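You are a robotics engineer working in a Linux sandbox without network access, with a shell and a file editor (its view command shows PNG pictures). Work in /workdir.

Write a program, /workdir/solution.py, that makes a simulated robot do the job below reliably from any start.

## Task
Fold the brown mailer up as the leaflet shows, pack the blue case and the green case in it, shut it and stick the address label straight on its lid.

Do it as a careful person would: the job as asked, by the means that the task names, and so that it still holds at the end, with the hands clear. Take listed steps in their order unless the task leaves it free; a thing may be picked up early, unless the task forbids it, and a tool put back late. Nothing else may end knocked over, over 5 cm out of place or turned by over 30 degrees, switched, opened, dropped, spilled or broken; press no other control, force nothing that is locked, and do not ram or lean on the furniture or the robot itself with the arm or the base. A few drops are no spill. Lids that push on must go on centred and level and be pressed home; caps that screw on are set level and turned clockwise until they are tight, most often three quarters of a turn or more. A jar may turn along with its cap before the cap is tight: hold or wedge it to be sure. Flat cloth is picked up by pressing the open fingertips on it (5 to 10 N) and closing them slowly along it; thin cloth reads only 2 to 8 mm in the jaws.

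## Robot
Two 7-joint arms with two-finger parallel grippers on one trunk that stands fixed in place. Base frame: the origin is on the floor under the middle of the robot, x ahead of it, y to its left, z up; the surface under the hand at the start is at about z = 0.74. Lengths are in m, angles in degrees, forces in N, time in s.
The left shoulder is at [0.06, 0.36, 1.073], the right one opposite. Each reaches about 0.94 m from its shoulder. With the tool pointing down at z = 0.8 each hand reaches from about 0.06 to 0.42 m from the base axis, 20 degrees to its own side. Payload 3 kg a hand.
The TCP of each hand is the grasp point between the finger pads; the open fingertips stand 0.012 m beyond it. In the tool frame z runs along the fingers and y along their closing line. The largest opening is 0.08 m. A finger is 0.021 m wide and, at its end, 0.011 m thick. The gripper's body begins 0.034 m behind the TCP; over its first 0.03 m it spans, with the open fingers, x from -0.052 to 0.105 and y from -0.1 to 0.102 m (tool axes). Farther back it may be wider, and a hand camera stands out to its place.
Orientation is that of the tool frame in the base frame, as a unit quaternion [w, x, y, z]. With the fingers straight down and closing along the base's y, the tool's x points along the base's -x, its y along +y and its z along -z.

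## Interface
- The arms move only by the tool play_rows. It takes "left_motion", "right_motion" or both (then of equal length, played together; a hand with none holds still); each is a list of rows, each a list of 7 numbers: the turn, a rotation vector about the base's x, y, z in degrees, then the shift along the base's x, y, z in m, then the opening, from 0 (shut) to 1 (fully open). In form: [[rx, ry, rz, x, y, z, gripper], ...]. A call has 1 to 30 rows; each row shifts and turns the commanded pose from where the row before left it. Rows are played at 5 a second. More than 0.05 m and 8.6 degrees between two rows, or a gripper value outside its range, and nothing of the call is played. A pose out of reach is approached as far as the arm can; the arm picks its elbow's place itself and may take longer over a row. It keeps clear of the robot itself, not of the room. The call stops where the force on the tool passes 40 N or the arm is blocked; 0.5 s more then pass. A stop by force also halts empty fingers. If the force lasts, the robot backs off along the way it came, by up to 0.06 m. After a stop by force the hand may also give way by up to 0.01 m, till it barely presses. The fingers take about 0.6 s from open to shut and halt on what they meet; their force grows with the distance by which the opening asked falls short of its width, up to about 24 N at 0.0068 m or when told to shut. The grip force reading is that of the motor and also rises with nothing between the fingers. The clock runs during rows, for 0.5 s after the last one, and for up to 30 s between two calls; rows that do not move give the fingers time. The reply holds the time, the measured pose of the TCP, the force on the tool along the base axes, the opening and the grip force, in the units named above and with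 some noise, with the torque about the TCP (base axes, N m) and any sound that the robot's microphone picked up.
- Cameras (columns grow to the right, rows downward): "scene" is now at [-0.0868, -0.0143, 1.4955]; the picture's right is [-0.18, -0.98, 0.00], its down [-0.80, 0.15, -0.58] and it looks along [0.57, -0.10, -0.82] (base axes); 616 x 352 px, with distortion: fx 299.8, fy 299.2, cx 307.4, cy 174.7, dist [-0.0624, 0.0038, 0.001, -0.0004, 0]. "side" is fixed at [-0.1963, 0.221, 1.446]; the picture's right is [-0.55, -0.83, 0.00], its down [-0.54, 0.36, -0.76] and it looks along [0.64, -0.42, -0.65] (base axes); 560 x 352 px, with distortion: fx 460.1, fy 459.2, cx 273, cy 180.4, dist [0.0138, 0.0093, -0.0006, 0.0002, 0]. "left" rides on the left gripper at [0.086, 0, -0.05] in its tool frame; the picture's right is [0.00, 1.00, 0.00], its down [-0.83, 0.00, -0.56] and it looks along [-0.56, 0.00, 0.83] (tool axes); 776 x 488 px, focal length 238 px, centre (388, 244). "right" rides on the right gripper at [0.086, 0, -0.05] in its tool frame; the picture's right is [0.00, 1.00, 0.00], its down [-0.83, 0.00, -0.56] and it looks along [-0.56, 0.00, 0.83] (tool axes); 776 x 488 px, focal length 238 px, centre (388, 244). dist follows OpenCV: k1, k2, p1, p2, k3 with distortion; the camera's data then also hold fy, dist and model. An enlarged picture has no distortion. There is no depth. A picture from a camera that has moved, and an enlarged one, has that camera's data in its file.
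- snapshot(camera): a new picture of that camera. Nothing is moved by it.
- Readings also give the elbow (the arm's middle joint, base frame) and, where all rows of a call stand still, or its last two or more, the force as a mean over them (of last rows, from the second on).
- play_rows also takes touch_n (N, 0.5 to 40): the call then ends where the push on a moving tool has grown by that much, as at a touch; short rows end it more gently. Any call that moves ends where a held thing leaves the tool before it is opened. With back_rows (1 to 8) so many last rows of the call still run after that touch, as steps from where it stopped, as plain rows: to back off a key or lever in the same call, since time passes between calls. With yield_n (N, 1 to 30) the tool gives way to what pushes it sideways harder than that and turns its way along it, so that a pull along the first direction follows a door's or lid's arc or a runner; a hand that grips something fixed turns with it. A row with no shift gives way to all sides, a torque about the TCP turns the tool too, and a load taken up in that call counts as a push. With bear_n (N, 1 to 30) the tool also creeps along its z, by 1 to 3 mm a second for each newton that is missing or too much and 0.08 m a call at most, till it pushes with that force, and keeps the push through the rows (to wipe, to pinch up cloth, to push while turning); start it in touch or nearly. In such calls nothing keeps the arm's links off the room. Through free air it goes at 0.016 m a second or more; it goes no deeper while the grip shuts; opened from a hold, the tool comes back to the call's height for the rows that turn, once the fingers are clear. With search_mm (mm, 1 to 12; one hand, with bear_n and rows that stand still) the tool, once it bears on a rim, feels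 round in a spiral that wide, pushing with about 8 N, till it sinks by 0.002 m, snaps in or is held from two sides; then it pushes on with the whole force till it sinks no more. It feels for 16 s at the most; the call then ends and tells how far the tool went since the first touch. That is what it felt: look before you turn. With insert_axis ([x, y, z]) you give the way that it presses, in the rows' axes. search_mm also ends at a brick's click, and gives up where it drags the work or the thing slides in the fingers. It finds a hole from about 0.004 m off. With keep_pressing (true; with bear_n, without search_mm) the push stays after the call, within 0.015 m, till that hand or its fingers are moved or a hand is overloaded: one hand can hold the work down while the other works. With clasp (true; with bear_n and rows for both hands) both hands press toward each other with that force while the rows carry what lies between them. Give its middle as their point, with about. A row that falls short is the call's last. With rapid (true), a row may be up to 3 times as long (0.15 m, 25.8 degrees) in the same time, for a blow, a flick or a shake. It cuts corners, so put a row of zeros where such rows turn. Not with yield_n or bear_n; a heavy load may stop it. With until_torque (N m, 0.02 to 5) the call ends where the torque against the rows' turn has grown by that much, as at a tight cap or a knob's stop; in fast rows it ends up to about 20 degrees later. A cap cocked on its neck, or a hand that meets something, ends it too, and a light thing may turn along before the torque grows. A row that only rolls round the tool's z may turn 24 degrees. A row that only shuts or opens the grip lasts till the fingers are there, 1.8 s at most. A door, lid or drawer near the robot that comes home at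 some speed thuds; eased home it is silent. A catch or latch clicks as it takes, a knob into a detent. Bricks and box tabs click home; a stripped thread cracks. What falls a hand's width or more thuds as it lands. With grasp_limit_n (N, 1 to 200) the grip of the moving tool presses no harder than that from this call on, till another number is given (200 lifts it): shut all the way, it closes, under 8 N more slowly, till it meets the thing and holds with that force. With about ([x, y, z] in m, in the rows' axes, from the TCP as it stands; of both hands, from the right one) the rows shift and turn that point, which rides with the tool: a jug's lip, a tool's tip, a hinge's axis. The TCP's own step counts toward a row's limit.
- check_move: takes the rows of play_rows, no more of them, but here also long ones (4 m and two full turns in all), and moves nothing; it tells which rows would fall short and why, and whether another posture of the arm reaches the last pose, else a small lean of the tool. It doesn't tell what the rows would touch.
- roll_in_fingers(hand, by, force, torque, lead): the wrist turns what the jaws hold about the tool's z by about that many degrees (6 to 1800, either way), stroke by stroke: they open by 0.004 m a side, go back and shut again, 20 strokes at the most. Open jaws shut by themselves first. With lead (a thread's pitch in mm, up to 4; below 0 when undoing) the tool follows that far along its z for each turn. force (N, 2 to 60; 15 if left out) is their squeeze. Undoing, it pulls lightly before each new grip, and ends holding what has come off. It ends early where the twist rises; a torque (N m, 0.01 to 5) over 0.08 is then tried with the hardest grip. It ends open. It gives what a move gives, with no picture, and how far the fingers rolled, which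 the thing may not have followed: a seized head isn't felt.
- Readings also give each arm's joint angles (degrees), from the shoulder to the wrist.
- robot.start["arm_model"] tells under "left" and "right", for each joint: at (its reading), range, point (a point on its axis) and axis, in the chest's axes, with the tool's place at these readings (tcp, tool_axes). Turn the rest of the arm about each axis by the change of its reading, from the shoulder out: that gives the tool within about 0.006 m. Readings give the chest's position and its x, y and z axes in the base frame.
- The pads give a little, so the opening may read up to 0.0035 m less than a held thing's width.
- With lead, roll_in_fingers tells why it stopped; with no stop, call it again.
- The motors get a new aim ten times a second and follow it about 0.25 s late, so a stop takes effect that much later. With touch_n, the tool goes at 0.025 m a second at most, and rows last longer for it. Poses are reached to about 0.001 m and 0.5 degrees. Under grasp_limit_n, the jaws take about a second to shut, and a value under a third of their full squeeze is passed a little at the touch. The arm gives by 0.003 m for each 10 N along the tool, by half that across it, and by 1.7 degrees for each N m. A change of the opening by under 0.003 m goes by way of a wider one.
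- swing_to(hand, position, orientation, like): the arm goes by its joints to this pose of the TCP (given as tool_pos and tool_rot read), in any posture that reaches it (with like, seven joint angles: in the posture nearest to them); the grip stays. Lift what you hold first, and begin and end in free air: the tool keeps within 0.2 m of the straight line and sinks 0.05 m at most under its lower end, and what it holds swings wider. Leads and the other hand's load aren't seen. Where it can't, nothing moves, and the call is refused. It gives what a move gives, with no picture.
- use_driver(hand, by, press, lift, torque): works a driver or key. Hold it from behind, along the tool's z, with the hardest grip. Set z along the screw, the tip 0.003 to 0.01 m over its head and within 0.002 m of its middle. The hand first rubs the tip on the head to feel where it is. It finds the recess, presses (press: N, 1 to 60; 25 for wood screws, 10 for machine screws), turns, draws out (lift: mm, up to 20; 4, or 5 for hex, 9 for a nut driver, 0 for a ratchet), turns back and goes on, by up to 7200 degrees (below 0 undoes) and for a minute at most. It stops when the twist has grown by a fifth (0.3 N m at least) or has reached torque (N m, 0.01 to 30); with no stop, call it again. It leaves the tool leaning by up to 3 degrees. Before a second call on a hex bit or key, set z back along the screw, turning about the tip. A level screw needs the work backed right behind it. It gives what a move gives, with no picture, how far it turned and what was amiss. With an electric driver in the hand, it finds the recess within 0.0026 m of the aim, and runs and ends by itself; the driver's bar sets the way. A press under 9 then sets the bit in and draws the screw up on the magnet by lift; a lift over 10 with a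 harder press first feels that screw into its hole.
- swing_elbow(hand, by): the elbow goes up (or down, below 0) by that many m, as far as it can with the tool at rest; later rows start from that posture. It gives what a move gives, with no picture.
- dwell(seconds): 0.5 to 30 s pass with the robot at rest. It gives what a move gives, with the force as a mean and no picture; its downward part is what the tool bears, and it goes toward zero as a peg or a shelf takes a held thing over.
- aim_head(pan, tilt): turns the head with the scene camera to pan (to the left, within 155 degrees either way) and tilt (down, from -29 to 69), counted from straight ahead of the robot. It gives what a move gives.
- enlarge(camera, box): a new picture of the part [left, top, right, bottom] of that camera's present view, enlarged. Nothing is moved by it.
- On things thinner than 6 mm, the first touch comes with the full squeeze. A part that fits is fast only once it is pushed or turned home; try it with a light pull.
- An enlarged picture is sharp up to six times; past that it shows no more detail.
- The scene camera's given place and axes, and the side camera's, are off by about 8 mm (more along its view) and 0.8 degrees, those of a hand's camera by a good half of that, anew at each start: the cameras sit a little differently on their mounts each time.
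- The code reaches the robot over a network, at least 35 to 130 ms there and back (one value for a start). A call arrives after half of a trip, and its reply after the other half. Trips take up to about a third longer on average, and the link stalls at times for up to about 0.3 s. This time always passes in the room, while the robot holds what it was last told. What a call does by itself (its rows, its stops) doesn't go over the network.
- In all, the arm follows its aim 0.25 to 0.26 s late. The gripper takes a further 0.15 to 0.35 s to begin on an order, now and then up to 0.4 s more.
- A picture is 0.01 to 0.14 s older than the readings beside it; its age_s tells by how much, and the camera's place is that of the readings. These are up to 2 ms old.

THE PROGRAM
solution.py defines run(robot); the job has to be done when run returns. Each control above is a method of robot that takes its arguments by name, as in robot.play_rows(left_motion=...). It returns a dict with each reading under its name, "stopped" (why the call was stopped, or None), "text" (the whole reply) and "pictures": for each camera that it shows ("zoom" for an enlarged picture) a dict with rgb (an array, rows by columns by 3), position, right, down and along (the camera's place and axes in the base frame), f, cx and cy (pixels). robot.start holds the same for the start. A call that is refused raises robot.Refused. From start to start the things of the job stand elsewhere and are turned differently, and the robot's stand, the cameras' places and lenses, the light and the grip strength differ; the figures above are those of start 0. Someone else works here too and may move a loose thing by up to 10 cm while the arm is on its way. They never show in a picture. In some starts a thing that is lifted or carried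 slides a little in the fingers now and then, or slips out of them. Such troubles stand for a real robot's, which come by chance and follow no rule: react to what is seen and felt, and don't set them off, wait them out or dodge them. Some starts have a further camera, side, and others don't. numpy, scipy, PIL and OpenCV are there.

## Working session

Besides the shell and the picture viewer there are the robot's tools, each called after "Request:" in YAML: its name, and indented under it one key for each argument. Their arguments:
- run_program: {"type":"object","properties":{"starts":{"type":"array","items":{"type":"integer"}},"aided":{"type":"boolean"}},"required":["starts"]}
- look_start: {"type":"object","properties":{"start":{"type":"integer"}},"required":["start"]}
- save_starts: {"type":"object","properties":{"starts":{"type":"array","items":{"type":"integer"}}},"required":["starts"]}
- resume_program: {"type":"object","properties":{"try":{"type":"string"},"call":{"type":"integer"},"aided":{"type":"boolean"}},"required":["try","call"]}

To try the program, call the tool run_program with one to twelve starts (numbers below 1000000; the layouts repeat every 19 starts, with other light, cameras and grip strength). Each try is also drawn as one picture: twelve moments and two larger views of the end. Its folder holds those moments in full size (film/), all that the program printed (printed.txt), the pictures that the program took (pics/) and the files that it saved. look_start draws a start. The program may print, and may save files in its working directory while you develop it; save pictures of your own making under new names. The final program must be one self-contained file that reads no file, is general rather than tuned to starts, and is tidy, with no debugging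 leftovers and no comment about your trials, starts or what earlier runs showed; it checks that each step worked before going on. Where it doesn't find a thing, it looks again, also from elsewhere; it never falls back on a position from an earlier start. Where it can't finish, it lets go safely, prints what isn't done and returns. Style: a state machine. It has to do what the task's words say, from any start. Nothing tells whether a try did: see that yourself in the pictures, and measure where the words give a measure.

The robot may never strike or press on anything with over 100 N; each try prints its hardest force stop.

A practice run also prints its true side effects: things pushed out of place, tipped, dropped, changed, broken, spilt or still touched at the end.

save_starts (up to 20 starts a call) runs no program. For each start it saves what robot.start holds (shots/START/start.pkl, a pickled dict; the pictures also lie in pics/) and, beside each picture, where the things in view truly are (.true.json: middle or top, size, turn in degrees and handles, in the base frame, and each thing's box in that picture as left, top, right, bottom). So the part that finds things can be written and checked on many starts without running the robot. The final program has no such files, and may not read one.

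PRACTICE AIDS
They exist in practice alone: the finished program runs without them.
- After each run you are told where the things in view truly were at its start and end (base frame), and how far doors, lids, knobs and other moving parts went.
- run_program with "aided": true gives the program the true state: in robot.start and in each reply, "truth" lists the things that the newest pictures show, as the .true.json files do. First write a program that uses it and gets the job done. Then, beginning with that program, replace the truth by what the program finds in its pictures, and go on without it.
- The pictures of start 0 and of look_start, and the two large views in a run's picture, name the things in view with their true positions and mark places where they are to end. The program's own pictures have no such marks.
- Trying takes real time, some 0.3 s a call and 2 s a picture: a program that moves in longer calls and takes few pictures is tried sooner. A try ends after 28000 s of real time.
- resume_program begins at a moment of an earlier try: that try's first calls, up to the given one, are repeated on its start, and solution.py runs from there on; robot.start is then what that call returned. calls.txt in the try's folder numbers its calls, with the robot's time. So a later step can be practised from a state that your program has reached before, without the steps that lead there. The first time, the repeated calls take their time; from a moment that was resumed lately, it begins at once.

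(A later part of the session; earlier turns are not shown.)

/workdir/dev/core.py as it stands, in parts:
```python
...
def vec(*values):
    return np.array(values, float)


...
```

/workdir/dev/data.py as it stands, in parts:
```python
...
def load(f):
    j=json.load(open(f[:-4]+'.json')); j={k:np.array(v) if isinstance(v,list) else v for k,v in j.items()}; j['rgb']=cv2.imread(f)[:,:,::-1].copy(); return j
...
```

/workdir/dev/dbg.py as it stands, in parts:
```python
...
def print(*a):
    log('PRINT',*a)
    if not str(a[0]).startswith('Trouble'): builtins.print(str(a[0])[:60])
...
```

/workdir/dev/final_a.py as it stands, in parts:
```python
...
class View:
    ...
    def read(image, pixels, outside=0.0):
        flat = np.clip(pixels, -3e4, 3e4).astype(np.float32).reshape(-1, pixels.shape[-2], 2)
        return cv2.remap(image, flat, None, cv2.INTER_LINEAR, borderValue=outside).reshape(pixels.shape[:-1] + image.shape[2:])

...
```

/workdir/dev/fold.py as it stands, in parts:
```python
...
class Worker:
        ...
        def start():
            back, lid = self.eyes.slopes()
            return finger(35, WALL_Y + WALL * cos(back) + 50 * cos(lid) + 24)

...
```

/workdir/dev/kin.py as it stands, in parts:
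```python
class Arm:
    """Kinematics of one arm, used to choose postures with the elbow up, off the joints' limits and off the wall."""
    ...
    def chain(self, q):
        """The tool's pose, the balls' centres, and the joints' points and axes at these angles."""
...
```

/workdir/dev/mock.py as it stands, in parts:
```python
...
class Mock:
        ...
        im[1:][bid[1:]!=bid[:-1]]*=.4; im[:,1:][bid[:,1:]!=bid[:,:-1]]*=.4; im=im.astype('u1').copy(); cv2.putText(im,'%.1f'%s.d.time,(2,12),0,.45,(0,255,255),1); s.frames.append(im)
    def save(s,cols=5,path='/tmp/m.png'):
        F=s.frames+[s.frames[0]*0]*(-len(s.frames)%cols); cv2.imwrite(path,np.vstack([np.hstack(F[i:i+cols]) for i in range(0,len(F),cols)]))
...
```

View /workdir/runs/083_start5/film.png

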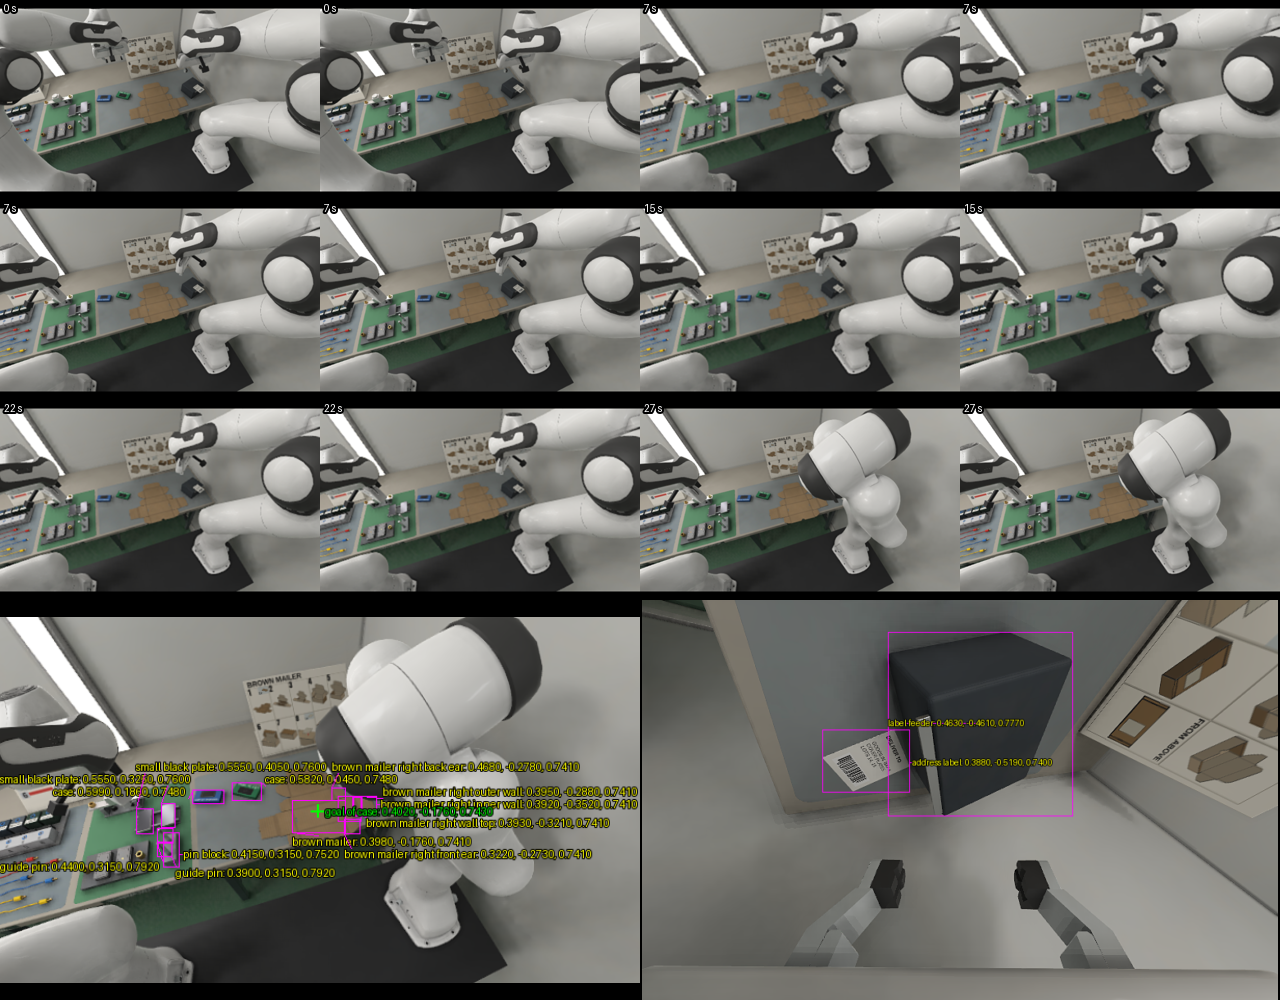

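View /workdir/runs/083_start7/film.png

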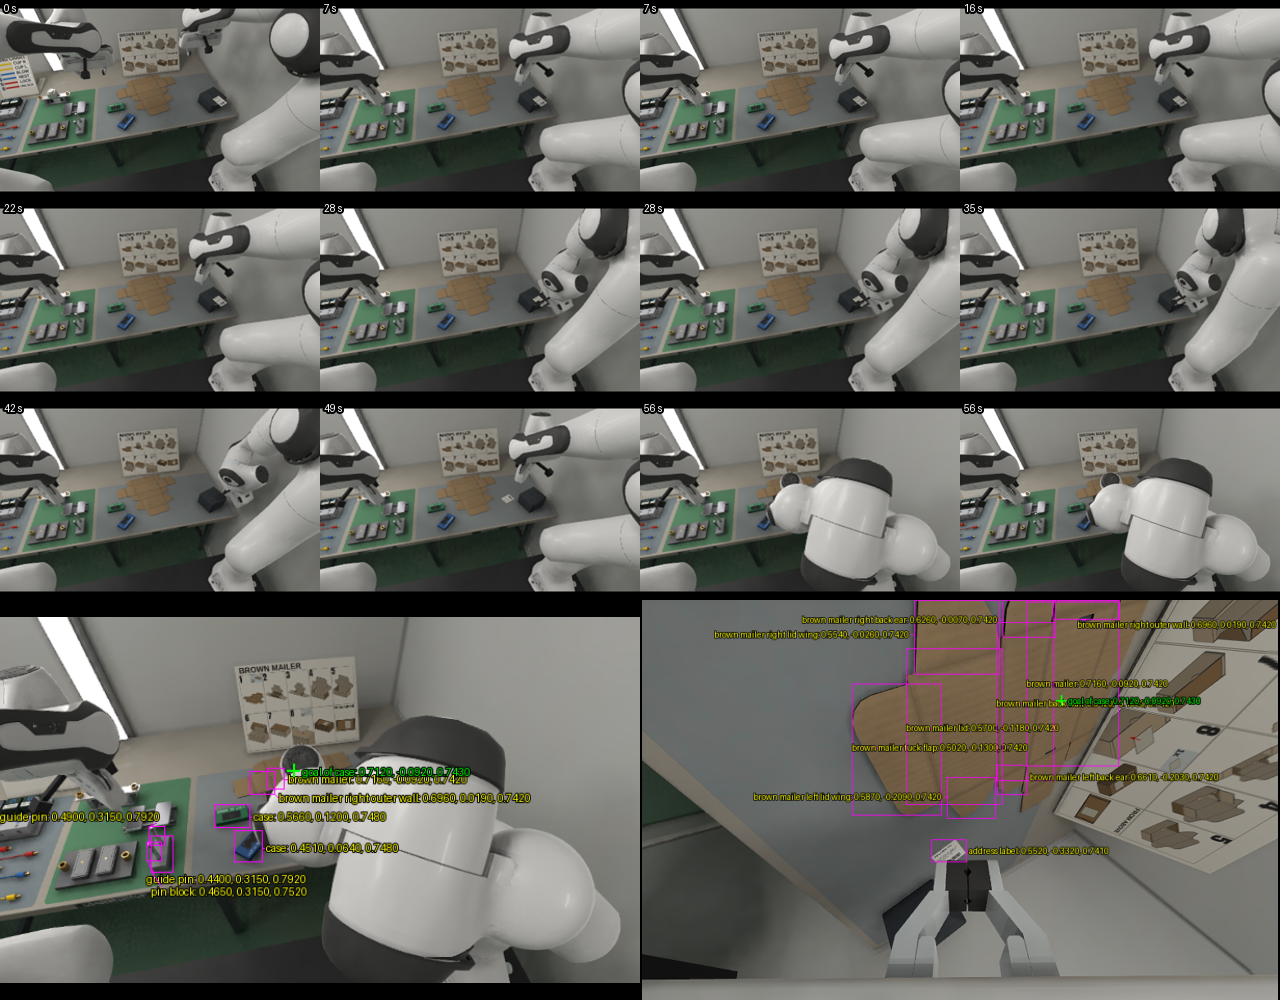

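```bash
cd /workdir/runs; cat 083_start5/log.txt | cut -c1-260 | tail -20; echo; cat 083_start7/log.txt | cut -c1-260 | tail -34; ls 083_start5/film
```

```text
1 t1 go_up:1074<rise:1077 L p[640 31 287.2] F[0 0 0] w79.7
2 t4 swing_in_parts:243<swing_into:235 L p[428 338 282.7] F[ 1  0 -1] w79.7 q[ -8 -28  11 154   6  54 -47]
3 t5 go_up:1074<rise:1077 R p[395 -378 298.7] F[0 0 0] w80.0
4 t7 swing_in_parts:243<swing_into:235 R p[430 -339 280.3] F[0 0 0] w80.0 q[ -8 -29  11 154   6  54 -47]
   survey 0 #7 m0.83/0.55/0.86 cpu8.0 @396 -176 -91.9  TRUE e[-0.1 -2.2  0.1] mat [ 320. -566.]
   find_label 1 #9 m0.95 cpu1.2 () [ 414.5 -477.3] -68.3 err [-1.5  1.7] -0.3 z75 tilt0
10 t22 go_up:1074<rise:1077 R p[242 -61 280.2] F[0 0 0] w60.0
11 t27 swing_in_parts:243<swing_into:235 R p[382 -107 152.8] F[ 0 -1  1] w60.0 q[ 105   33 -104  168  128   24  -42]
   find_label 2 #13 m0.17 cpu1.2 LOST

1 t1 go_up:1074<rise:1077 L p[496 159 332.9] F[-1  0 -1] w80.1
2 t4 swing_in_parts:243<swing_into:235 L p[430 340 282.2] F[0 0 1] w80.1 q[ -8 -29  11 154   6  54 -47]
3 t5 go_up:1074<rise:1077 R p[559 -343 336.2] F[0 0 0] w79.7
4 t7 swing_in_parts:243<swing_into:235 R p[430 -340 280.6] F[0 0 0] w79.7 q[ -7 -29  10 155   6  54 -47]
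   survey 0 #7 m0.89/0.63/0.93 cpu8.3 @713 -93 100.0  TRUE e[-0.2  3.  -0. ] mat [ 372. -566.]
   find_label 1 #9 m0.95 cpu1.0 () [ 430.1 -474.5] -69.6 err [-3.9  2.5] -0.6 z75 tilt0
10 t22 go_up:1074<rise:1077 R p[242 -60 280.6] F[0 0 0] w60.1
11 t26 swing_in_parts:243<swing_into:235 R p[385 -89 154.7] F[1 0 0] w60.1 q[ 20 -10 -32 159 120   2 -60]
   find_label 2 #13 m0.92 cpu1.2 () [ 436.7 -477.2] -69.5 err [ 2.7 -0.2] -0.5 z75 tilt0
14 t28 take_label:1623<tweak:2215 R p[390 -83 118.0] F[ 1 -1  0] w60.1
   find_label 3 #16 m0.93 cpu1.2 () [ 437.4 -476.8] -69.7 err [3.4 0.2] -0.7 z75 tilt0
17 t32 take_label:1625<tweak:2215 R p[389 -65 79.1] F[-1  0  0] w60.1
18 t35 take_label:1626<tweak:2215 R p[386 -57 102.9] F[ 0 -1  0] w60.1
19 t39 take_label:1627<tweak:2215 R p[393 -76 91.2] F[1 1 1] w0.7
20 t42 take_label:1632<tweak:2215 R p[390 -66 152.2] F[0 1 0] w0.7
21 t43 take_label:1633<tweak:2215 R p[351 -63 182.2] F[ 0 -1 -1] w0.7
22 t44 go_up:1074<rise:1077 R p[351 -64 182.5] F[0 0 0] w0.7
23 swing_to ['swing_in_parts:243', 'swing_into:235'] REFUSED it found no way there; nothing moved
24 t47 swing_in_parts:243<<genexpr>:249 R p[248 17 274.3] F[0 1 0] w0.7 q[ 10 -20 -10 156  61  24 -47]
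25 t49 swing_in_parts:243<<genexpr>:249 R p[242 -60 281.6] F[0 0 0] w0.7 q[ -7 -28  10 154   6  54 -46]
26 t54 swing_in_parts:243<swing_into:235 R p[2 -57 192.6] F[0 0 1] w0.7 q[107  32 -77 126  32  78  96]
29 t56 tweak:2222 R p[17 4 137.4] F[0 0 0] w0.7
00_0s.png
01_0s.png
02_7s.png
03_7s.png
04_7s.png
05_7s.png
06_15s.png
07_15s.png
08_22s.png
09_22s.png
10_27s.png
11_27s.png
```

```bash
cd /workdir/dev; ls ../shots | head -30 | tr '\n' ' '; cat > /tmp/a.py <<'EOF'
import pickle,sys
src=''.join(open(f).read() for f in 'core.py kin.py'.split()); exec(src)
st=pickle.load(open('/workdir/shots/5/start.pkl','rb'))
arm=Arm('right',st['arm_model']['right'],st)
q0=np.radians([-8,-29,11,154,6,54,-47]); q1=np.radians([105,33,-104,168,128,24,-42])
lab=vec(.416,-.479,.815)
for t in np.linspace(0,1,21):
    p,b,_,_=arm.chain(q0+(q1-q0)*t)
    tips=[p.p+p.R@vec(0,s*.035,.012) for s in (-1,1)]
    d=np.linalg.norm(b-lab,axis=1)-arm.radii
    print('%.2f'%t,np.round(p.p,3),'tipz',[round(x[2]-.74,3) for x in tips],'tip-lab %.3f'%min(np.linalg.norm(x-lab) for x in tips),'ball-lab %.3f link %d'%(d.min(),arm.links[d.argmin()]),'lowest %.3f'%((b[:,2]-arm.radii).min()-.74))
EOF
python /tmp/a.py; cat ../runs/083_start5/printed.txt | tail -20
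```

```text
0 1 10 11 12 13 14 15 16 17 18 2 3 4 5 6 7 8 9   File "solution.py", line 2215, in tweak
    R.take_label(find); R.rest(); H.swing('right',*R.label_way(R.grasp)); g0=R.grasp
    ~~~~~~~~~~~~^^^^^^
  File "solution.py", line 1623, in take_label
    self.move(beside(find(), skew).backed(30).raised(13))
                     ~~~~^^
  File "solution.py", line 2212, in find
    L=E.find_label(); return Site(Site(L.point((bx,-33,0)),L.yaw+by).point((0,33,0)),L.yaw+by)
  File "solution.py", line 2159, in g
    try: out=f(s,*a); return out
             ~^^^^^^
  File "solution.py", line 969, in find_label
    self.fit_fed_label(self.views(("right", "scene"), on_table(self.label.point((0, 0, FEEDER_Z))), 200))
    ~~~~~~~~~~~~~~~~~~^^^^^^^^^^^^^^^^^^^^^^^^^^^^^^^^^^^^^^^^^^^^^^^^^^^^^^^^^^^^^^^^^^^^^^^^^^^^^^^^^^^
  File "solution.py", line 966, in fit_fed_label
    self.label, _ = self.fit_label(views, self.FED_LABEL, region, feeder)
                    ~~~~~~~~~~~~~~^^^^^^^^^^^^^^^^^^^^^^^^^^^^^^^^^^^^^^^
  File "solution.py", line 960, in fit_label
    raise Lost("the label is not in sight")
<run_path>.Lost: the label is not in sightTraceback (most recent call last):
  File "/tmp/a.py", line 4, in <module>
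    arm=Arm('right',st['arm_model']['right'],st)
                    ~~^^^^^^^^^^^^^
KeyError: 'arm_model'
```

```bash
cd /workdir/runs; python - <<'EOF'
import glob,cv2,numpy as np
ims=[]
for s in (0,3,9,15,1,2,4,6,17):
    f=sorted(glob.glob(f'083_start{s}/pics/*_zoom.png'))[-1]
    im=cv2.imread(f); print(f,im.shape); im=cv2.resize(im,(440,252),interpolation=cv2.INTER_AREA); cv2.putText(im,str(s),(5,20),0,.7,(0,255,255),2); ims.append(im)
cv2.imwrite('/tmp/m.png',np.vstack([np.hstack(ims[i:i+3]) for i in (0,3,6)]))
EOF
```

```text
083_start0/pics/035_zoom.png (353, 616, 3)
083_start3/pics/033_zoom.png (353, 616, 3)
083_start9/pics/033_zoom.png (353, 616, 3)
083_start15/pics/033_zoom.png (353, 616, 3)
083_start1/pics/034_zoom.png (353, 616, 3)
083_start2/pics/038_zoom.png (353, 616, 3)
083_start4/pics/034_zoom.png (353, 616, 3)
083_start6/pics/034_zoom.png (353, 616, 3)
083_start17/pics/036_zoom.png (353, 616, 3)
```

View /tmp/m.png

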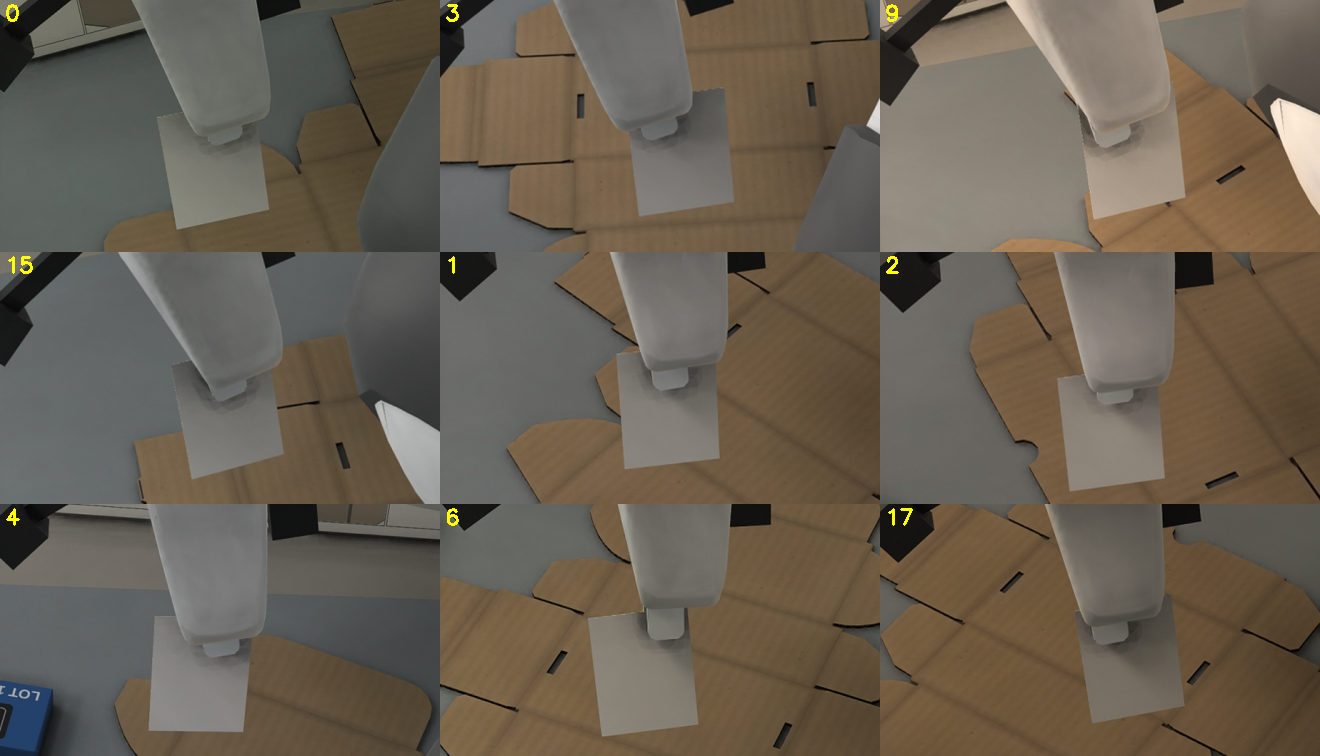

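```bash
cd /workdir/runs; for s in 0 3 9 15 1 2 4 6 17 7; do echo "== $s"; grep -a -E "^bx|over lid" 083_start$s/printed.txt; done; cd ../dev; cat dbg.py; cat rl.py; sed -n 1,60p stub.py
```

```text
== 0
bx9 by6 sk10 LOST m0.74 true aside 6.9 short 7.7 n-0.4
  over lid [ -5.3  20.5 110. ] -2.0 61
== 3
bx-9 by0 sk10 LOST m0.63 true aside -9.8 short 6.7 n1.3
  over lid [  9.7  19.  111. ] 0.0 62
== 9
bx-9 by0 sk10 LOST m0.13 true aside -12.5 short 3.2 n-0.7
  over lid [ 10.6  17.  115. ] 0.0 62
== 15
bx0 by0 sk10 LOST m0.50 true aside -0.5 short 3.8 n-0.1
  over lid [  0.6  16.3 114. ] 0.0 61
== 1
bx0 by-6 sk0 skew 3.7 aside -1.1 short 2.2 m0.76 true aside 0.1 short 6.6 n0.5
  over lid [ -1.2  22.4 107. ] -1.0 62
== 2
bx0 by0 sk0 skew 0.1 aside -0.7 short 14.8 m0.76 true aside 1.8 short 11.0 n-0.4
  over lid [ -2.3  18.4 115. ] 0.0 61
== 4
bx9 by0 sk10 skew 0.6 aside 10.8 short 10.4 m0.80 true aside 8.6 short 8.0 n-0.7
  over lid [  0.6  17.3 112. ] 0.0 62
== 6
bx9 by6 sk0 skew -4.0 aside 13.7 short 7.8 m0.81 true aside 11.8 short 11.4 n0.5
  over lid [  0.8  21.3 107. ] 0.0 61
== 17
bx-9 by0 sk0 skew 0.6 aside -10.6 short 3.3 m0.73 true aside -9.7 short 6.5 n0.2
  over lid [ -1.2  22.4 108. ] 0.0 61
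== 7
bx9 by0 sk10 LOST m0.00 true aside -233.7 short 106.8 n184.8
  over lid [219.3  61.7   1. ] -70.0 1


import sys,pickle,builtins,copy,time,traceback
Site.components=lambda s,v:(turn(UP,s.yaw).T@v)*[s.side,1,1]
Site.local=lambda s,p:s.components(p-s.origin)/MM
np.set_printoptions(precision=1,suppress=True,linewidth=220)
class D: log=None; state=''; looks=[]; n=0; pics=[]; told={}; T=[]; PEEK={}; E=None
def log(*a):
    D.log=D.log or open('log.txt','w'); builtins.print(*a,file=D.log,flush=True)
def print(*a):
    log('PRINT',*a)
    if not str(a[0]).startswith('Trouble'): builtins.print(str(a[0])[:60])
def short(n): return {'lid':'lid','tuck flap':'tuck'}.get(n,''.join(w[0] for w in n.split()))
def angs(A): return ' '.join('%s=%.0f'%(short(k),v) for k,v in A.items() if abs(v)>2)
def parts(T): return {t['name'][13:]:t for t in T if t['name'].startswith('brown mailer')}
class Spy:
    def __init__(s,r): s.r=r; s.start=r.start; s.Refused=r.Refused; s.last=r.start
    def __getattr__(s,n):
        def f(**k):
            D.n+=1; fr=sys._getframe(1); names=[]
            while fr and fr.f_code.co_name!='run':
                if fr.f_code.co_name not in('move','move_both','play','swing_to','<lambda>','<listcomp>'): names.append('%s:%d'%(fr.f_code.co_name,fr.f_lineno))
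                fr=fr.f_back
            try: r=getattr(s.r,n)(**k)
            except s.r.Refused as e: log(D.n,n,names[:2],'REFUSED',str(e)[:300]); raise
            if n in('snapshot','enlarge'): D.pics.append((D.n,next(iter(r['pictures'])))); D.T=D.T+(r.get('truth') or []); return r
            s.last=r; S=getattr(D.E,'site',None) or Site(vec(0,0,.74),0); t='%d t%.0f %s'%(D.n,r['clock'],'<'.join(names[:2]))
            for h in HANDS:
                if h+'_motion' in k or k.get('hand')==h or r['stopped']:
                    t+=' %s p%s F%s w%.1f'%(h[0].upper(),'[%.0f %.0f %.1f]'%tuple(S.local(np.array(r[h+'_tool_pos']))),S.components(np.array(r[h+'_force'])).round().astype(int),r[h+'_gripper_width']*1000)
                    if n=='swing_to' or r['stopped'] or r[h+'_joint angles'][3]>163: t+=' q%s'%np.round(r[h+'_joint angles']).astype(int)
            extra=[l[:260] for l in r['text'].split('\n') if l and not l.startswith(('clock','left_','right_','chest','head','truth'))]
            extra=[l for l in extra if r['stopped'] or any(w in l for w in('heard','reach','short','meet','itself','lean','hardest','touch'))]
            log(t,*extra)
            who=names[0].split(':')[0] if names else ''
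            if who in D.PEEK and 'truth' in s.start and n=='play_rows' and (who!='raise_flap' or 'bear_n' in k and D.state!='FRONT_FLAP'):
                D.n+=1; N=parts(s.r.snapshot(camera='left' if 'left_motion' in k else 'right').get('truth') or [])
                log('  PEEK #%d'%D.n,' '.join('%s=%s'%(short(k),N[k]['now']) for k in N if short(k) in D.PEEK[who].split()),'at %s %.1f'%(S.local(vec(*N['']['centre'])),wrap(N['']['yaw']-S.yaw)) if '' in N else '')
            return r
        return f
def watch(name):
    f=getattr(Eyes,name)
    def g(s,*a):
        top=not getattr(D,'inside',0); D.inside=getattr(D,'inside',0)+1; out=None; t0=time.process_time(); by=sys._getframe(1).f_code.co_name; by=sys._getframe(2).f_code.co_name if by in('look','find','in_box') else by
        if top: D.pics=[]; D.T=[]; D.fits=[]; before=pickle.loads(pickle.dumps(dict(site=s.site and (s.site.origin,s.site.yaw),angles=s.angles,ranges=s.ranges,bent=s.bent,errors=s.cameras.errors,cov=s.cameras.covariance,balance=s.balance,mat=s.mat,cases={k:(v.origin,v.yaw) for k,v in s.cases.items()},label=s.label and (s.label.origin,s.label.yaw))))
        try: out=f(s,*a); return out
        except Trouble as e: out='LOST'; raise
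        finally:
            D.inside-=1
            if top:
                D.looks.append(dict(kind=name,args=a,state=D.state,by=by,n=D.n,pics=D.pics,truth=D.T,before=before,reply={k:v for k,v in s.hands.reply.items() if k not in('pictures','truth','text')}))
                t='   %s %d #%d m%s cpu%.1f'%({'check_mailer':'look'}.get(name,name),len(D.looks)-1,D.n,'/'.join('%.2f'%m for m in D.fits[-3:]),time.process_time()-t0)
                if isinstance(out,str): t+=' LOST'
                N=parts(D.T); D.err=''
                if s.site and name not in('find_case','find_label'):
                    t+=' @%.0f %.0f %.1f %s'%(*s.site.origin[:2]*1000,s.site.yaw,angs(s.angles))
                    if '' in N: e=np.r_[-s.site.local(vec(*N['']['centre']))[:2],wrap(s.site.yaw-N['']['yaw'])]; D.err+=' e%s'%e if abs(e).max()>1.6 else ''; D.err+=' tilt%d'%N['']['tilt'] if N['']['tilt']>1 else ''
                    D.err+=''.join(' %s:%s'%(short(k),v['now']) for k,v in N.items() if 'now' in v and abs(v['now']-s.angles[k])>5)
                    if D.err: t+=' TRUE'+D.err
                rise=0
                if isinstance(out,tuple): out,rise=out; t+=' rise %.1f'%rise
                if isinstance(out,Site):
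                    c=[x for x in D.T if x['name']==('case' if name=='find_case' else 'address label')]; t+=' %s %s %.1f'%(a[:1],out.origin[:2]*1000,out.yaw)
                    if c: c=min(c,key=lambda x:np.linalg.norm(x['centre'][:2]-out.origin[:2])); t+=' err %s %.1f z%.0f tilt%s'%(out.origin[:2]*1000-vec(*c['centre'][:2])*1000,wrap(out.yaw-c['yaw'],180),c['centre'][2]*1000-740,c['tilt'])
                    if name=='find_stuck_label': print('label %s %.1f rise %.1f'%(s.site.local(out.origin)[:2],wrap(out.yaw-s.site.yaw,180),rise))
                if name=='share_in_box' and not isinstance(out,str): t+=' %s %.2f %s'%(a[0],out,{(*s.site.local(vec(*x['centre'])).round().astype(int).tolist(),round(wrap(x['yaw']-s.site.yaw,180)),x['tilt']) for x in D.T if x['name']=='case'})
                if name=='survey': t+=' mat %s'%s.mat
                log(t)
    setattr(Eyes,name,g)
for _n in('survey','check_mailer','find_case','find_label','find_stuck_label','share_in_box'): watch(_n)
_fit=Cameras.fit
def fit(*a,**k): r=_fit(*a,**k); D.fits.append(r.matched); return r
Cameras.fit=fit
def run(robot):
    if 'arm_model' not in robot.start: robot.start['arm_model']=MODEL
    job=Job(Spy(robot)); D.E=job.eyes; D.model=robot.start['arm_model']
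    def told(state,f):
        def g():
            D.state=state.name; log('=====',state.name,'call',D.n); D.err=''
            try: return f()
            finally:
                A=job.eyes.angles; S=job.eyes.site; new={k:v for k,v in A.items() if abs(v-D.told.get(k,0))>4}; D.told.update(new)
                log('PRINT %s t%.0f #%d'%(state.name,job.hands.reply['clock'],D.n),'@%.0f %.0f %.0f'%(*S.origin[:2]*1000,S.yaw) if S else '',' '.join('%s=%.0f'%(short(k),v) for k,v in new.items()),'TRUE'+D.err if D.err else '')
                pickle.dump(dict(looks=D.looks,model=D.model),open('looks.pkl','wb'))
        return g
    job.steps={k:told(k,f) for k,f in job.steps.items()}
    first=tweak(job)
    try:
        if first is not False: job.run(*[first] if first else [])
    except Exception: log('PRINT CRASH',traceback.format_exc()); raise
def tweak(job): pass
import pickle,json,sys,glob,re
from PIL import Image
for f in('core.py','kin.py','shape.py','sight.py','eyes.py','fold.py','consts.py'): exec(compile(open(f).read(),f,'exec'))
np.set_printoptions(precision=1,suppress=True)
T={136:(.498,-.437,-54),137:(.513,-.339,-90),138:(.416,-.479,-68),139:(.797,-.39,-119),140:(.434,-.477,-69),141:(.65,-.473,-63),142:(.549,-.439,-118),143:(.64,-.358,-119),144:(.561,-.443,-69),145:(.625,-.434,-60),146:(.661,-.47,-90),147:(.551,-.466,-80)}
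def pic(f):
    j=json.load(open(f.replace('.png','.json'))); j['rgb']=np.array(Image.open(f).convert('RGB')); return j
def tool(j):
    y=vec(*j['right']); d=vec(*j['down']); a=vec(*j['along']); x=unit(-.83*d-.56*a); z=unit(-.56*d+.83*a)
    return Pose(vec(*j['position'])-.086*x+.05*z,Rotation.from_matrix(np.column_stack([x,y,z])).as_matrix(),60)
class H:
    def __init__(s,k,P,w):
        st=pickle.load(open(f'/workdir/shots/{k}/start.pkl','rb')); s.arms={'right':Arm('right',MODEL['right'],st)}; s.arms['right'].wall=LAYOUTS[k][1]-.015; s.P=P; s.w=w; s.q=s.arms['right'].postures([P])[0][1]
    def measured(s,h): return s.P
    def width(s,h): return s.w
    def joints(s,h): return s.q
def files(s,c): return sorted(glob.glob(f'/workdir/runs/082_start{s}/pics/*_{c}.png'),key=lambda f:int(re.search(r'pics/(\d+)_',f)[1]))
if __name__=='__main__':
  for s in T:
    out=[]
    for i in(-9,-8):
        f=files(s,'right')[i]; n=int(re.search(r'pics/(\d+)_',f)[1]); P={'right':pic(f),'scene':pic(f.replace('%d_right'%n,'%d_zoom'%(n+1)))}
        E=Eyes(None,H(s%19,tool(P['right']),60)); E.mat=vec(*LAYOUTS[s%19][:2])*1000; E.picture=lambda c,a,r:P[c]; E.label=Site(vec(*T[s][:2],TABLE),T[s][2])
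        try: L=E.find_label(); out.append('%s %.1f'%((L.origin[:2]-T[s][:2])*1000,wrap(L.yaw-T[s][2])))
        except Lost: out.append('lost')
    print(s,out)
"""kinematic dry run of the whole job: python stub.py layouts"""
import pickle,sys,io,contextlib,multiprocessing as mp,traceback
from lay import things
from obst import boxes,clearance,ROD
for f in('core.py','kin.py','shape.py','fold.py','job.py','consts.py'): exec(compile(open('/workdir/dev/'+f).read(),f,'exec'))
def caller():
    fr=sys._getframe(2); out=[]
    while fr: out.append(fr.f_code.co_name); fr=fr.f_back
    return out
class R:
    class Refused(Exception): pass
    def __init__(s,k):
        s.start=st=dict(pickle.load(open(f'/workdir/shots/{k}/start.pkl','rb'))); st['arm_model']=MODEL; s.s=dict(st,text='',stopped=None); s.A={h:Arm(h,MODEL[h],st) for h in HANDS}; s.notes={}; s.t=0
        s.q={h:np.radians(st[h+'_joint angles']) for h in HANDS}; s.P={h:s.A[h].chain(s.q[h])[0] for h in HANDS}; s.w={h:.08 for h in HANDS}; s.wall=LAYOUTS[k][1]-.015; s.A['right'].wall=s.wall; s.B=boxes(k,LAYOUTS[k][1],LAYOUTS[k][0]); s.out()
    def out(s):
        for h in HANDS:
            q=Rotation.from_matrix(s.P[h].R).as_quat(); s.s.update({h+'_tool_pos':s.P[h].p,h+'_tool_rot':[q[3],*q[:3]],h+'_gripper_width':s.w[h],h+'_joint angles':np.degrees(s.q[h]),h+'_force':[0,0,24*(getattr(s,'keep',0)==h)]})
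        return dict(s.s)
    def note(s,what,v,h):
        c=caller(); n=[x for x in c if x in vars(Worker) and x not in('move','bear','land','carry','travel','approach','fly_over') or x=='drag']; k=(G.state[:8],h[0],n[0] if n else '',what)
        if V and k not in s.notes and what!='q4':
            fr=sys._getframe(1); ls=[]
            while fr: ls+=['%s:%d'%(fr.f_code.co_name,fr.f_lineno)]*(fr.f_code.co_filename=='fold.py' and fr.f_code.co_name!='move'); fr=fr.f_back
            G.v.append('     ! %s %s %s q%s p%s'%(k,round(v),ls[:3],np.degrees(s.q[h]).round().astype(int),(s.P[h].p*1000).round().astype(int)))
        s.notes[k]=min(s.notes.get(k,999),v)
    def check(s,h):
        o=HANDS[h=='left']; g=s.A[h].gap(s.q[h],s.A[o],s.q[o]); w=s.A[h].wall_gap(s.q[h]); q4=np.degrees(s.q[h][3])
        if g<15: s.note('gap',g,h)
        for n,(v,i) in clearance(s.B,s.A[h].balls(s.q[h]),s.A[h].radii).items():
            if v<(30 if n=='pin' else 18) and not(n=='label feeder' and G.state=='LABEL' and i//7>6): s.note(n.split()[-1]+'/'+ROD[i//7],v,h)
        if w<3: s.note('wall',w,h)
        if q4>166: s.note('q4',-q4,h)
    def play_rows(s,**k):
        c=caller(); s.s['text']='click' if 'latch_side' in c else ''
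        for h in HANDS:
            rows=k.get(h+'_motion',[]); assert len(rows)<=30
            if rows: s.t+=(.2*len(rows)+.6)/(1+('left_motion' in k and 'right_motion' in k))
            if rows and getattr(s,'keep',0)==h: s.keep=0
            if rows and k.get('keep_pressing'): s.keep=h
            for r in rows:
                assert np.linalg.norm(r[:3])<=8.6 and np.linalg.norm(r[3:6])<=0.05 and 0<=r[6]<=1,r
                s.P[h]=Pose(s.P[h].p+r[3:6],Rotation.from_rotvec(r[:3],degrees=True).as_matrix()@s.P[h].R,0); s.w[h]=max(r[6]*.08,.051 if {'take_case','carry'}&set(c) else .002)
                q=s.A[h].follow(s.q[h],[s.P[h]])
                if q is None: s.note('REACH',0,h)
                else: s.q[h]=q[-1]
                s.check(h)
        return s.out()
    def swing_to(s,hand,position,orientation,like):
        s.t+=3; a=s.q[hand]
        if G.state.startswith(V): G.v.append('   %s %s swing %s'%(G.state,hand,np.degrees(np.radians(like)).round().astype(int)))
        for q in np.linspace(a,np.radians(like),10): s.q[hand]=q; s.check(hand)
        if abs(a-s.q[hand])[:6].max()>np.radians(130): s.note('bigswing',-np.degrees(abs(a-s.q[hand]).max()),hand)
        s.P[hand]=Pose(vec(*position),Rotation.from_quat([*orientation[1:],orientation[0]]).as_matrix(),0); return s.out()
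class G: state=''
V=tuple(sys.argv[2].split(',')) if len(sys.argv)>2 else ()
class Eyes:
    def __init__(s,r,h):
        T=things(G.k); g=lambda n:[Site(vec(*t['c'][:2],TABLE),t['yaw']) for t in T if t['name']==n]
        s.site=g('brown mailer')[0]; s.cases=dict(zip(CASES,g('case'))); s.label=g('address label')[0]; G.E=s; s.n=0; s.mat=vec(*LAYOUTS[G.k][:2])*1000
        s.angles={p:0. for p in ['front wall','back wall','lid','tuck flap']+[h+' '+p for h in HANDS for p in('front ear','back ear','outer wall','wall top','inner wall','lid wing')]}
```

```bash
cd /workdir/dev; cat sight.py; cat shape.py
```

```text
# ---------------------------------------------------------------- seeing (mm; heights from the table)

def on_table(p):
    return (np.asarray(p) - UP * TABLE) / MM


def oblong(left, right, front, back):
    return [(left, front), (right, front), (right, back), (left, back)]


def block(xs, ys, zs):
    return np.array(list(product(xs, ys, zs)), float)


class Model:
    """Convex panels joined by creases. Its state is x, y, yaw and the angle of each crease.

    A panel is given by its name, its parent's name, the way that it points, its crease's distance that way and its outline.
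    """

    def __init__(self, panels, low, high, spacing):
        self.names = [name for name, *_ in panels]
        self.parents = [self.names.index(parent or name) for name, parent, *_ in panels]
        self.axes = np.array([np.cross(outward, UP) if parent else UP for _, parent, outward, *_ in panels])
        self.pivots = np.array([outward * distance + UP * HINGE_Z for _, _, outward, distance, _ in panels])
        self.carried = np.eye(len(panels), dtype=bool)
        for panel, parent in enumerate(self.parents):
            self.carried[panel] |= self.carried[parent]
        self.corners = [np.array([(x, y, z) for z in (low, high) for x, y in outline]) for *_, outline in panels]
        edges = []
        for panel, corners in enumerate(self.corners):
            for face in np.split(corners, 2):
                for a, b in zip(face, np.roll(face, 1, axis=0)):
                    count = int(np.ceil(np.linalg.norm(b - a) / 5))
                    edges += [(panel, *a + (b - a) * (step + 0.5) / count, *unit(b - a)) for step in range(count)]
        self.edges = np.array(edges)
        grid = block(np.arange(-15, 16) * spacing, np.arange(-15, 17) * spacing, [high])
        within = np.array([[cv2.pointPolygonTest(np.float32(outline), at[:2], True) for *_, outline in panels] for at in grid])
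        depth = within.max(1) / spacing
        self.faces, self.surround = np.column_stack([within.argmax(1), grid])[depth > 0.1], grid[(depth < -0.6) & (depth > -1.6)]

    def frames(self, state):
        turns, shifts = [], []
        for parent, pivot, step in zip(self.parents, self.pivots, Rotation.from_rotvec(self.axes * state[2:, None], degrees=True).as_matrix()):
            R, t = (turns[parent], shifts[parent]) if turns else (np.eye(3), vec(*state[:2], 0))
            turns.append(R @ step)
            shifts.append(t + R @ (pivot - step @ pivot))
        return np.array(turns), np.array(shifts)

    def solids(self, state):
        return [corners @ R.T + t for corners, R, t in zip(self.corners, *self.frames(state))]

    def surface(self, state):
        turns, shifts = self.frames(state)
        panel = self.faces[:, 0].astype(int)
        return np.einsum("nij,nj->ni", turns[panel], self.faces[:, 1:]) + shifts[panel]

    def outline(self, state):
        """Points on the panels' edges, the edges' directions, and how the points move with the state."""
        turns, shifts = self.frames(state)
        panel = self.edges[:, 0].astype(int)
        points = np.einsum("nij,nj->ni", turns[panel], self.edges[:, 1:4]) + shifts[panel]
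        levers = points[:, None] - (np.einsum("nij,nj->ni", turns, self.pivots) + shifts)
        swings = np.radians(np.cross(np.einsum("nij,nj->ni", turns, self.axes), levers)) * self.carried[panel, :, None]
        return (points, np.einsum("nij,nj->ni", turns[panel], self.edges[:, 4:]),
                np.concatenate([np.broadcast_to(np.eye(3)[:2], (len(points), 2, 3)), swings], axis=1))


def mailer_model():
    corner = [(47.5 + 20 * cos(a), TUCK_Y + TUCK - 20 + 20 * sin(a)) for a in (0, 30, 60, 90)]
    panels = [("base", None, BACK, 0, oblong(-SIDE_X, SIDE_X, -WALL_Y, WALL_Y)),
              ("front wall", "base", FRONT, WALL_Y, oblong(-EAR_X, EAR_X, -WALL_Y - WALL, -WALL_Y)),
              ("back wall", "base", BACK, WALL_Y, oblong(-EAR_X, EAR_X, WALL_Y, WALL_Y + WALL)),
              ("lid", "back wall", BACK, WALL_Y + WALL, oblong(-WING_X, WING_X, WALL_Y + WALL, TUCK_Y)),
              ("tuck flap", "lid", BACK, TUCK_Y, [(-67.5, TUCK_Y), (67.5, TUCK_Y)] + corner + [(-x, y) for x, y in corner[::-1]])]
    ear = [(EAR_X, 49), (121, 49), (121, 86), (97, 101.5), (EAR_X, 101.5)]
    for hand, side in zip(HANDS, (-1, 1)):
        for name, parent, outline in (("front ear", "front wall", [(x, -y) for x, y in ear]), ("back ear", "back wall", ear),
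                                      ("outer wall", "base", oblong(SIDE_X, 141.3, -46.5, 46.5)),
                                      ("wall top", f"{hand} outer wall", oblong(141.3, 148, -42.5, 42.5)),
                                      ("inner wall", f"{hand} wall top", [(148, -42.3), (FLAP_X, -39.5), (FLAP_X, 39.5), (148, 42.3)]),
                                      ("lid wing", "lid", [(WING_X, 106), (88, 111), (103, 121), (114, 132), (121, 143), (121, 167), (WING_X, 184)])):
            panels.append((f"{hand} {name}", parent, OUTWARD * side, outline[0][0], [(x * side, y) for x, y in outline]))
    return Model(panels, 0, CARD, 22)


def slab(length, width, low, high):
    return Model([("slab", None, BACK, 0, oblong(-length / 2, length / 2, -width / 2, width / 2))], low, high, width / 7)


class Sheet(Model):
    """A level sheet. Its state is x, y, yaw and how far it lies over the given height."""

    def __init__(self, length, width, height):
        super().__init__([("sheet", None, BACK, 0, oblong(-length / 2, length / 2, -width / 2, width / 2))], height, height, width / 7)

    def frames(self, state):
        turns, shifts = super().frames(state[:3])
        return turns, shifts + UP * state[3]

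    def outline(self, state):
        points, directions, motion = super().outline(state)
        return points, directions, np.concatenate([motion, np.broadcast_to(UP, (len(points), 1, 3))], axis=1)


def robot_solids(hands, camera):
    """Convex solids that cover both arms with some room to spare, but for the camera itself."""
    ball = block(*[(-1, 0, 1)] * 3)
    ball = np.array([1.08 * unit(way) for way in ball if way.any()])
    solids = []
    for hand, arm in hands.arms.items():
        pose, half = hands.measured(hand), hands.width(hand) / 2
        parts = [block((-24, 24), (-106, 106), (-33, -112)), block((-55, 0), (-45, 45), (-44, -86))]
        if hand != camera:
            parts += [block((0, 92), (-14, 14), (-72, -112)), block((76, 116), (-22, 22), (-48, -90))]
        for side in (-1, 1):
            tip, knee, root = (block((-13, 13), side * (half + vec(*ys)), [z]) for ys, z in (((-3, 15), 15), ((-3, 17), -6), ((-3, 30), -23)))
            parts += [np.vstack([tip, knee]), np.vstack([knee, root, root - UP * 14])]
        solids += [on_table(pose.p) + part @ pose.R.T for part in parts]
        centres = on_table(arm.balls(hands.joints(hand))).reshape(-1, 7, 3)
        solids += [np.vstack([rod[0] + ball * (radius + 10), rod[-1] + ball * (radius + 10)]) for rod, radius in zip(centres[:-2], arm.radii[::7] / MM)][:None if hand != camera else -2]
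    return solids


class View:
    """One picture. `shade` is above zero where it shows the colour that is looked for, and `evidence` tells how surely."""

    NEAR = 4.0

    def __init__(self, camera, picture, error, robot):
        self.camera, self.picture = camera, picture
        self.rgb = cv2.GaussianBlur(picture["rgb"].astype(np.float32), (0, 0), 0.8)
        self.f, self.centre = picture["f"], vec(picture["cx"], picture["cy"]) - 0.5
        if "dist" in picture:
            self.rgb = cv2.undistort(self.rgb, np.array([[self.f, 0, self.centre[0]], [0, self.f, self.centre[1]], UP]), vec(*picture["dist"]))
        self.size = np.array(self.rgb.shape[1::-1])
        self.correct(error)
        self.robot_depth = np.full(self.size[::-1], 1e4, np.float32)
        depths = [max(self.NEAR, self.inward(solid)[:, 2].min()) for solid in robot]
        for index in np.argsort(depths)[::-1]:
            self.fill(self.robot_depth, robot[index], depths[index])
        self.shade = self.evidence = None

    def correct(self, error):
        """`error` is the camera's shift (mm) and turn (degrees) on its mount, in its own axes."""
        given = np.array([self.picture[axis] for axis in ("right", "down", "along")]).T
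        self.position = on_table(self.picture["position"]) + given @ error[:3]
        self.axes = given @ Rotation.from_rotvec(error[3:], degrees=True).as_matrix()

    def inward(self, points):
        return (points - self.position) @ self.axes

    def pixels(self, inward):
        depth = inward[..., 2:]
        return np.where(depth > self.NEAR / 2, inward[..., :2] * self.f / np.maximum(depth, 1) + self.centre, -1e4)

    @staticmethod
    def read(image, pixels, outside=0.0):
        flat = np.clip(pixels, -3e4, 3e4).astype(np.float32).reshape(-1, pixels.shape[-2], 2)
        return cv2.remap(image, flat, None, cv2.INTER_LINEAR, borderValue=outside).reshape(pixels.shape[:-1] + image.shape[2:])

    def at(self, image, points, outside=0.0):
        return self.read(image, self.pixels(self.inward(points)), outside)

    def fill(self, image, solid, value):
        inward = self.inward(solid)
        ahead = inward[:, 2] > self.NEAR
        if not ahead.any():
            return
        if not ahead.all():
            a, b = inward[ahead, None], inward[~ahead]
            inward = np.vstack([a[:, 0], (a + (b - a) * (a[..., 2:] - self.NEAR) / (a - b)[..., 2:]).reshape(-1, 3)])
        pixels = inward[:, :2] * self.f / inward[:, 2:] + self.centre
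        if (pixels.max(0) > 0).all() and (pixels.min(0) < self.size).all():
            cv2.fillConvexPoly(image, cv2.convexHull((pixels * 8).astype(np.int32)), float(value), shift=3)

    def silhouette(self, solids):
        mask = np.zeros(self.size[::-1], np.uint8)
        for solid in solids:
            self.fill(mask, solid, 1)
        return mask

    def look_for(self, shade, scale):
        """What the robot may hide is no evidence against a thing."""
        self.shade = shade
        evidence = np.tanh(shade / scale)
        self.evidence = np.where(self.robot_depth < 1e4, np.maximum(evidence, 0), evidence)

    def support(self, solids):
        """By how many pixels the picture speaks for these solids."""
        mask = self.silhouette(solids)
        return cv2.mean(self.evidence, mask)[0] * cv2.countNonZero(mask)

    def misses(self, solids, points, directions, reach):
        """Seeks the thing's rim in the picture, within `reach` mm of each point on the solids' silhouette.

        Returns the points in sight, their way to the rim in mm (NaN without one), its uncertainty, and its direction in the camera's axes.
        """
        inward = self.inward(points)
        pixels, rays = self.pixels(inward), inward / np.maximum(inward[:, 2:], 1)
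        ways = np.cross(rays, directions @ self.axes)
        lengths = np.linalg.norm(ways[:, :2], axis=1)
        normals = ways[:, :2] / (lengths[:, None] + 1e-9)
        mask = self.silhouette(solids).astype(np.float32)
        before, behind = (self.read(mask, pixels + normals * side, 0.5) for side in (1.6, -1.6))
        chosen = np.flatnonzero((abs(before - behind) > 0.8) & (lengths > 0.2) & (inward[:, 2] > 20))
        if not chosen.size:
            return chosen, vec(), vec(), np.zeros((0, 3))
        sign = np.sign(behind - before)[chosen, None]
        normals, ways, depth = normals[chosen] * sign, ways[chosen] * sign, inward[chosen, 2]
        pixel = depth / self.f * lengths[chosen] / np.linalg.norm(ways, axis=1)
        parts = np.linspace(-1, 1, 41)
        span = np.maximum(reach / pixel, 3)[:, None, None]
        line = pixels[chosen, None] + normals[:, None] * span * parts[:, None]
        step = normals[:, None] * np.maximum(span / 20, 1.3)
        crossing = (self.read(self.evidence, line - 1.5 * step) > 0.15) & (self.read(self.evidence, line + 1.5 * step) < 0.01)
        contrast = (self.read(self.shade, line - step) - self.read(self.shade, line + step)) * crossing * np.exp(-parts ** 2)
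        best = np.arange(len(chosen)), contrast.argmax(1)
        rim = (line + 1.5 * step)[best]
        found = (contrast[best] > 0) & (self.read(self.shade, rim) < 0)
        free = self.read(self.robot_depth, np.where(found[:, None], rim, pixels[chosen])) > depth + 5
        misses = np.where(found, parts[best[1]] * span.ravel() * pixel, np.nan)
        return chosen[free], misses[free], np.hypot(0.7, 0.7 * pixel[free]), (ways / np.linalg.norm(ways, axis=1)[:, None])[free]


@dataclass
class Fit:
    state: np.ndarray
    errors: np.ndarray      # of the cameras
    covariance: np.ndarray  # of the state and the errors
    matched: float          # the share of the rim in sight that is where the state puts it


class Cameras:
    """Fits models to pictures, and learns from the fits how each camera sits on its mount."""

    NAMES = ("left", "right", "scene")
    SPREAD = vec(*[4, 4, 9, 0.35, 0.35, 0.35] * 2, 7, 7, 20, 0.7, 0.7, 0.7)
    SHARE = 0.08  # neighbouring points of a rim are not independent

    def __init__(self):
        self.errors, self.covariance = np.zeros(18), np.diag(self.SPREAD ** 2)

    def columns(self, camera):
        return 6 * self.NAMES.index(camera) + np.arange(6)

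    def fit(self, views, model, state, spread, reaches=(24, 16, 12, 8, 5, 3.5, 3)):
        """Refines a state, which is expected to be right within `spread`."""
        size = len(state)
        prior = guess = np.r_[state, self.errors]
        known = block_diag(np.diag(1 / spread ** 2), np.linalg.inv(self.covariance))
        for reach in reaches:
            solids, (points, directions, motion) = model.solids(guess[:size]), model.outline(guess[:size])
            rows = []
            for view in views:
                columns = size + self.columns(view.camera)
                view.correct(guess[columns])
                found, misses, noise, ways = view.misses(solids, points, directions, reach)
                slopes = np.zeros((len(found), len(guess)))
                slopes[:, :size] = np.einsum("nki,ni->nk", motion[found], ways @ view.axes.T)
                slopes[:, columns] = -np.hstack([ways, np.radians(np.cross(view.inward(points[found]), ways))])
                rows.append((slopes, misses, noise))
            slopes, misses, noise = map(np.concatenate, zip(*rows))
            matched = np.sum(abs(misses) < 1 + 1.5 * noise) / (len(misses) + 10)
            slopes, misses, noise = (values[np.isfinite(misses)] for values in (slopes, misses, noise))
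            step = np.zeros(len(guess))
            for width in (reach / 2, reach / 4, reach / 6):
                weights = self.SHARE / (noise ** 2 + (reach / 8) ** 2) / (1 + (misses - slopes @ step) ** 2 / (width ** 2 + noise ** 2))
                information = known + slopes.T * weights @ slopes
                step = np.linalg.solve(information, slopes.T @ (weights * misses) + known @ (prior - guess))
            guess = guess + step
        self.correct(views)
        return Fit(guess[:size], guess[size:], np.linalg.inv(information), matched)

    def correct(self, views):
        for view in views:
            view.correct(self.errors[self.columns(view.camera)])

    def learn(self, fit):
        self.errors, self.covariance = fit.errors, fit.covariance[-18:, -18:] + np.diag((self.SPREAD / 60) ** 2)


def search(views, xs, ys, yaws, inside, outside=None):
    """The x, y and yaw at which the points `inside` best show the colour looked for and the points `outside` don't, and how well."""
    places = block(xs, ys, [0]).astype(np.float32)[:, None]

    def score(points, yaw):
        turned = (points @ turn(UP, yaw).T).astype(np.float32)
        return sum(view.at(view.evidence, places + turned).mean(1) for view in views) / len(views)

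    scores = np.array([score(inside, yaw) - (0 if outside is None else score(outside, yaw)) for yaw in yaws])
    yaw, place = np.unravel_index(scores.argmax(), scores.shape)
    return vec(*places[place, 0, :2], yaws[yaw]), scores.max()


# ---------------------------------------------------------------- the mailer (mm; x along the base, y toward the lid)

CARD = 3.0
HINGE_Z = CARD / 2
WALL_Y = 45.6        # front and back creases
WALL = 58.0          # height of the walls
RIM_Z = WALL + CARD
EAR_X = 80.0
SIDE_X = 83.2        # creases of the outer side walls
FLAP_X = 204.5       # ends of the side flaps
LID = 87.6
WING_X = 72.0
TUCK_Y = WALL_Y + WALL + LID
TUCK = 50.8
MIDDLE = (0, 30, 0)  # the flat blank needs least room when it turns about this point

LABEL_X = 19.0       # the label's place on the lid
LABEL_THIRD = 22.0   # the label bends at its thirds
FEEDER_Z = 75.0


@dataclass
class Flap:
    """A flap of the flat blank: a point of its crease, where it points, its length, and the angles that raising it leaves."""
    crease: np.ndarray
    outward: np.ndarray
    length: float
    raised: dict

    def at(self, out, up):
        return self.crease + self.outward * out + UP * up


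FRONT_WALL = Flap(vec(60, -WALL_Y, 0), FRONT, WALL, {"front wall": 35})
TUCK_FLAP = Flap(vec(37, TUCK_Y, 0), BACK, TUCK, {"tuck flap": 38, "lid": 0, "back wall": 0})
SIDE_FLAP = Flap(vec(FLAP_X - 60, 0, 0), OUTWARD, 63, {"outer wall": 0, "wall top": 15, "inner wall": 20})
SIDE_PARTS = tuple(SIDE_FLAP.raised)
CASES = ("blue", "green")
CASE_SIZE = (98.0, 52.0, 16.0)
```

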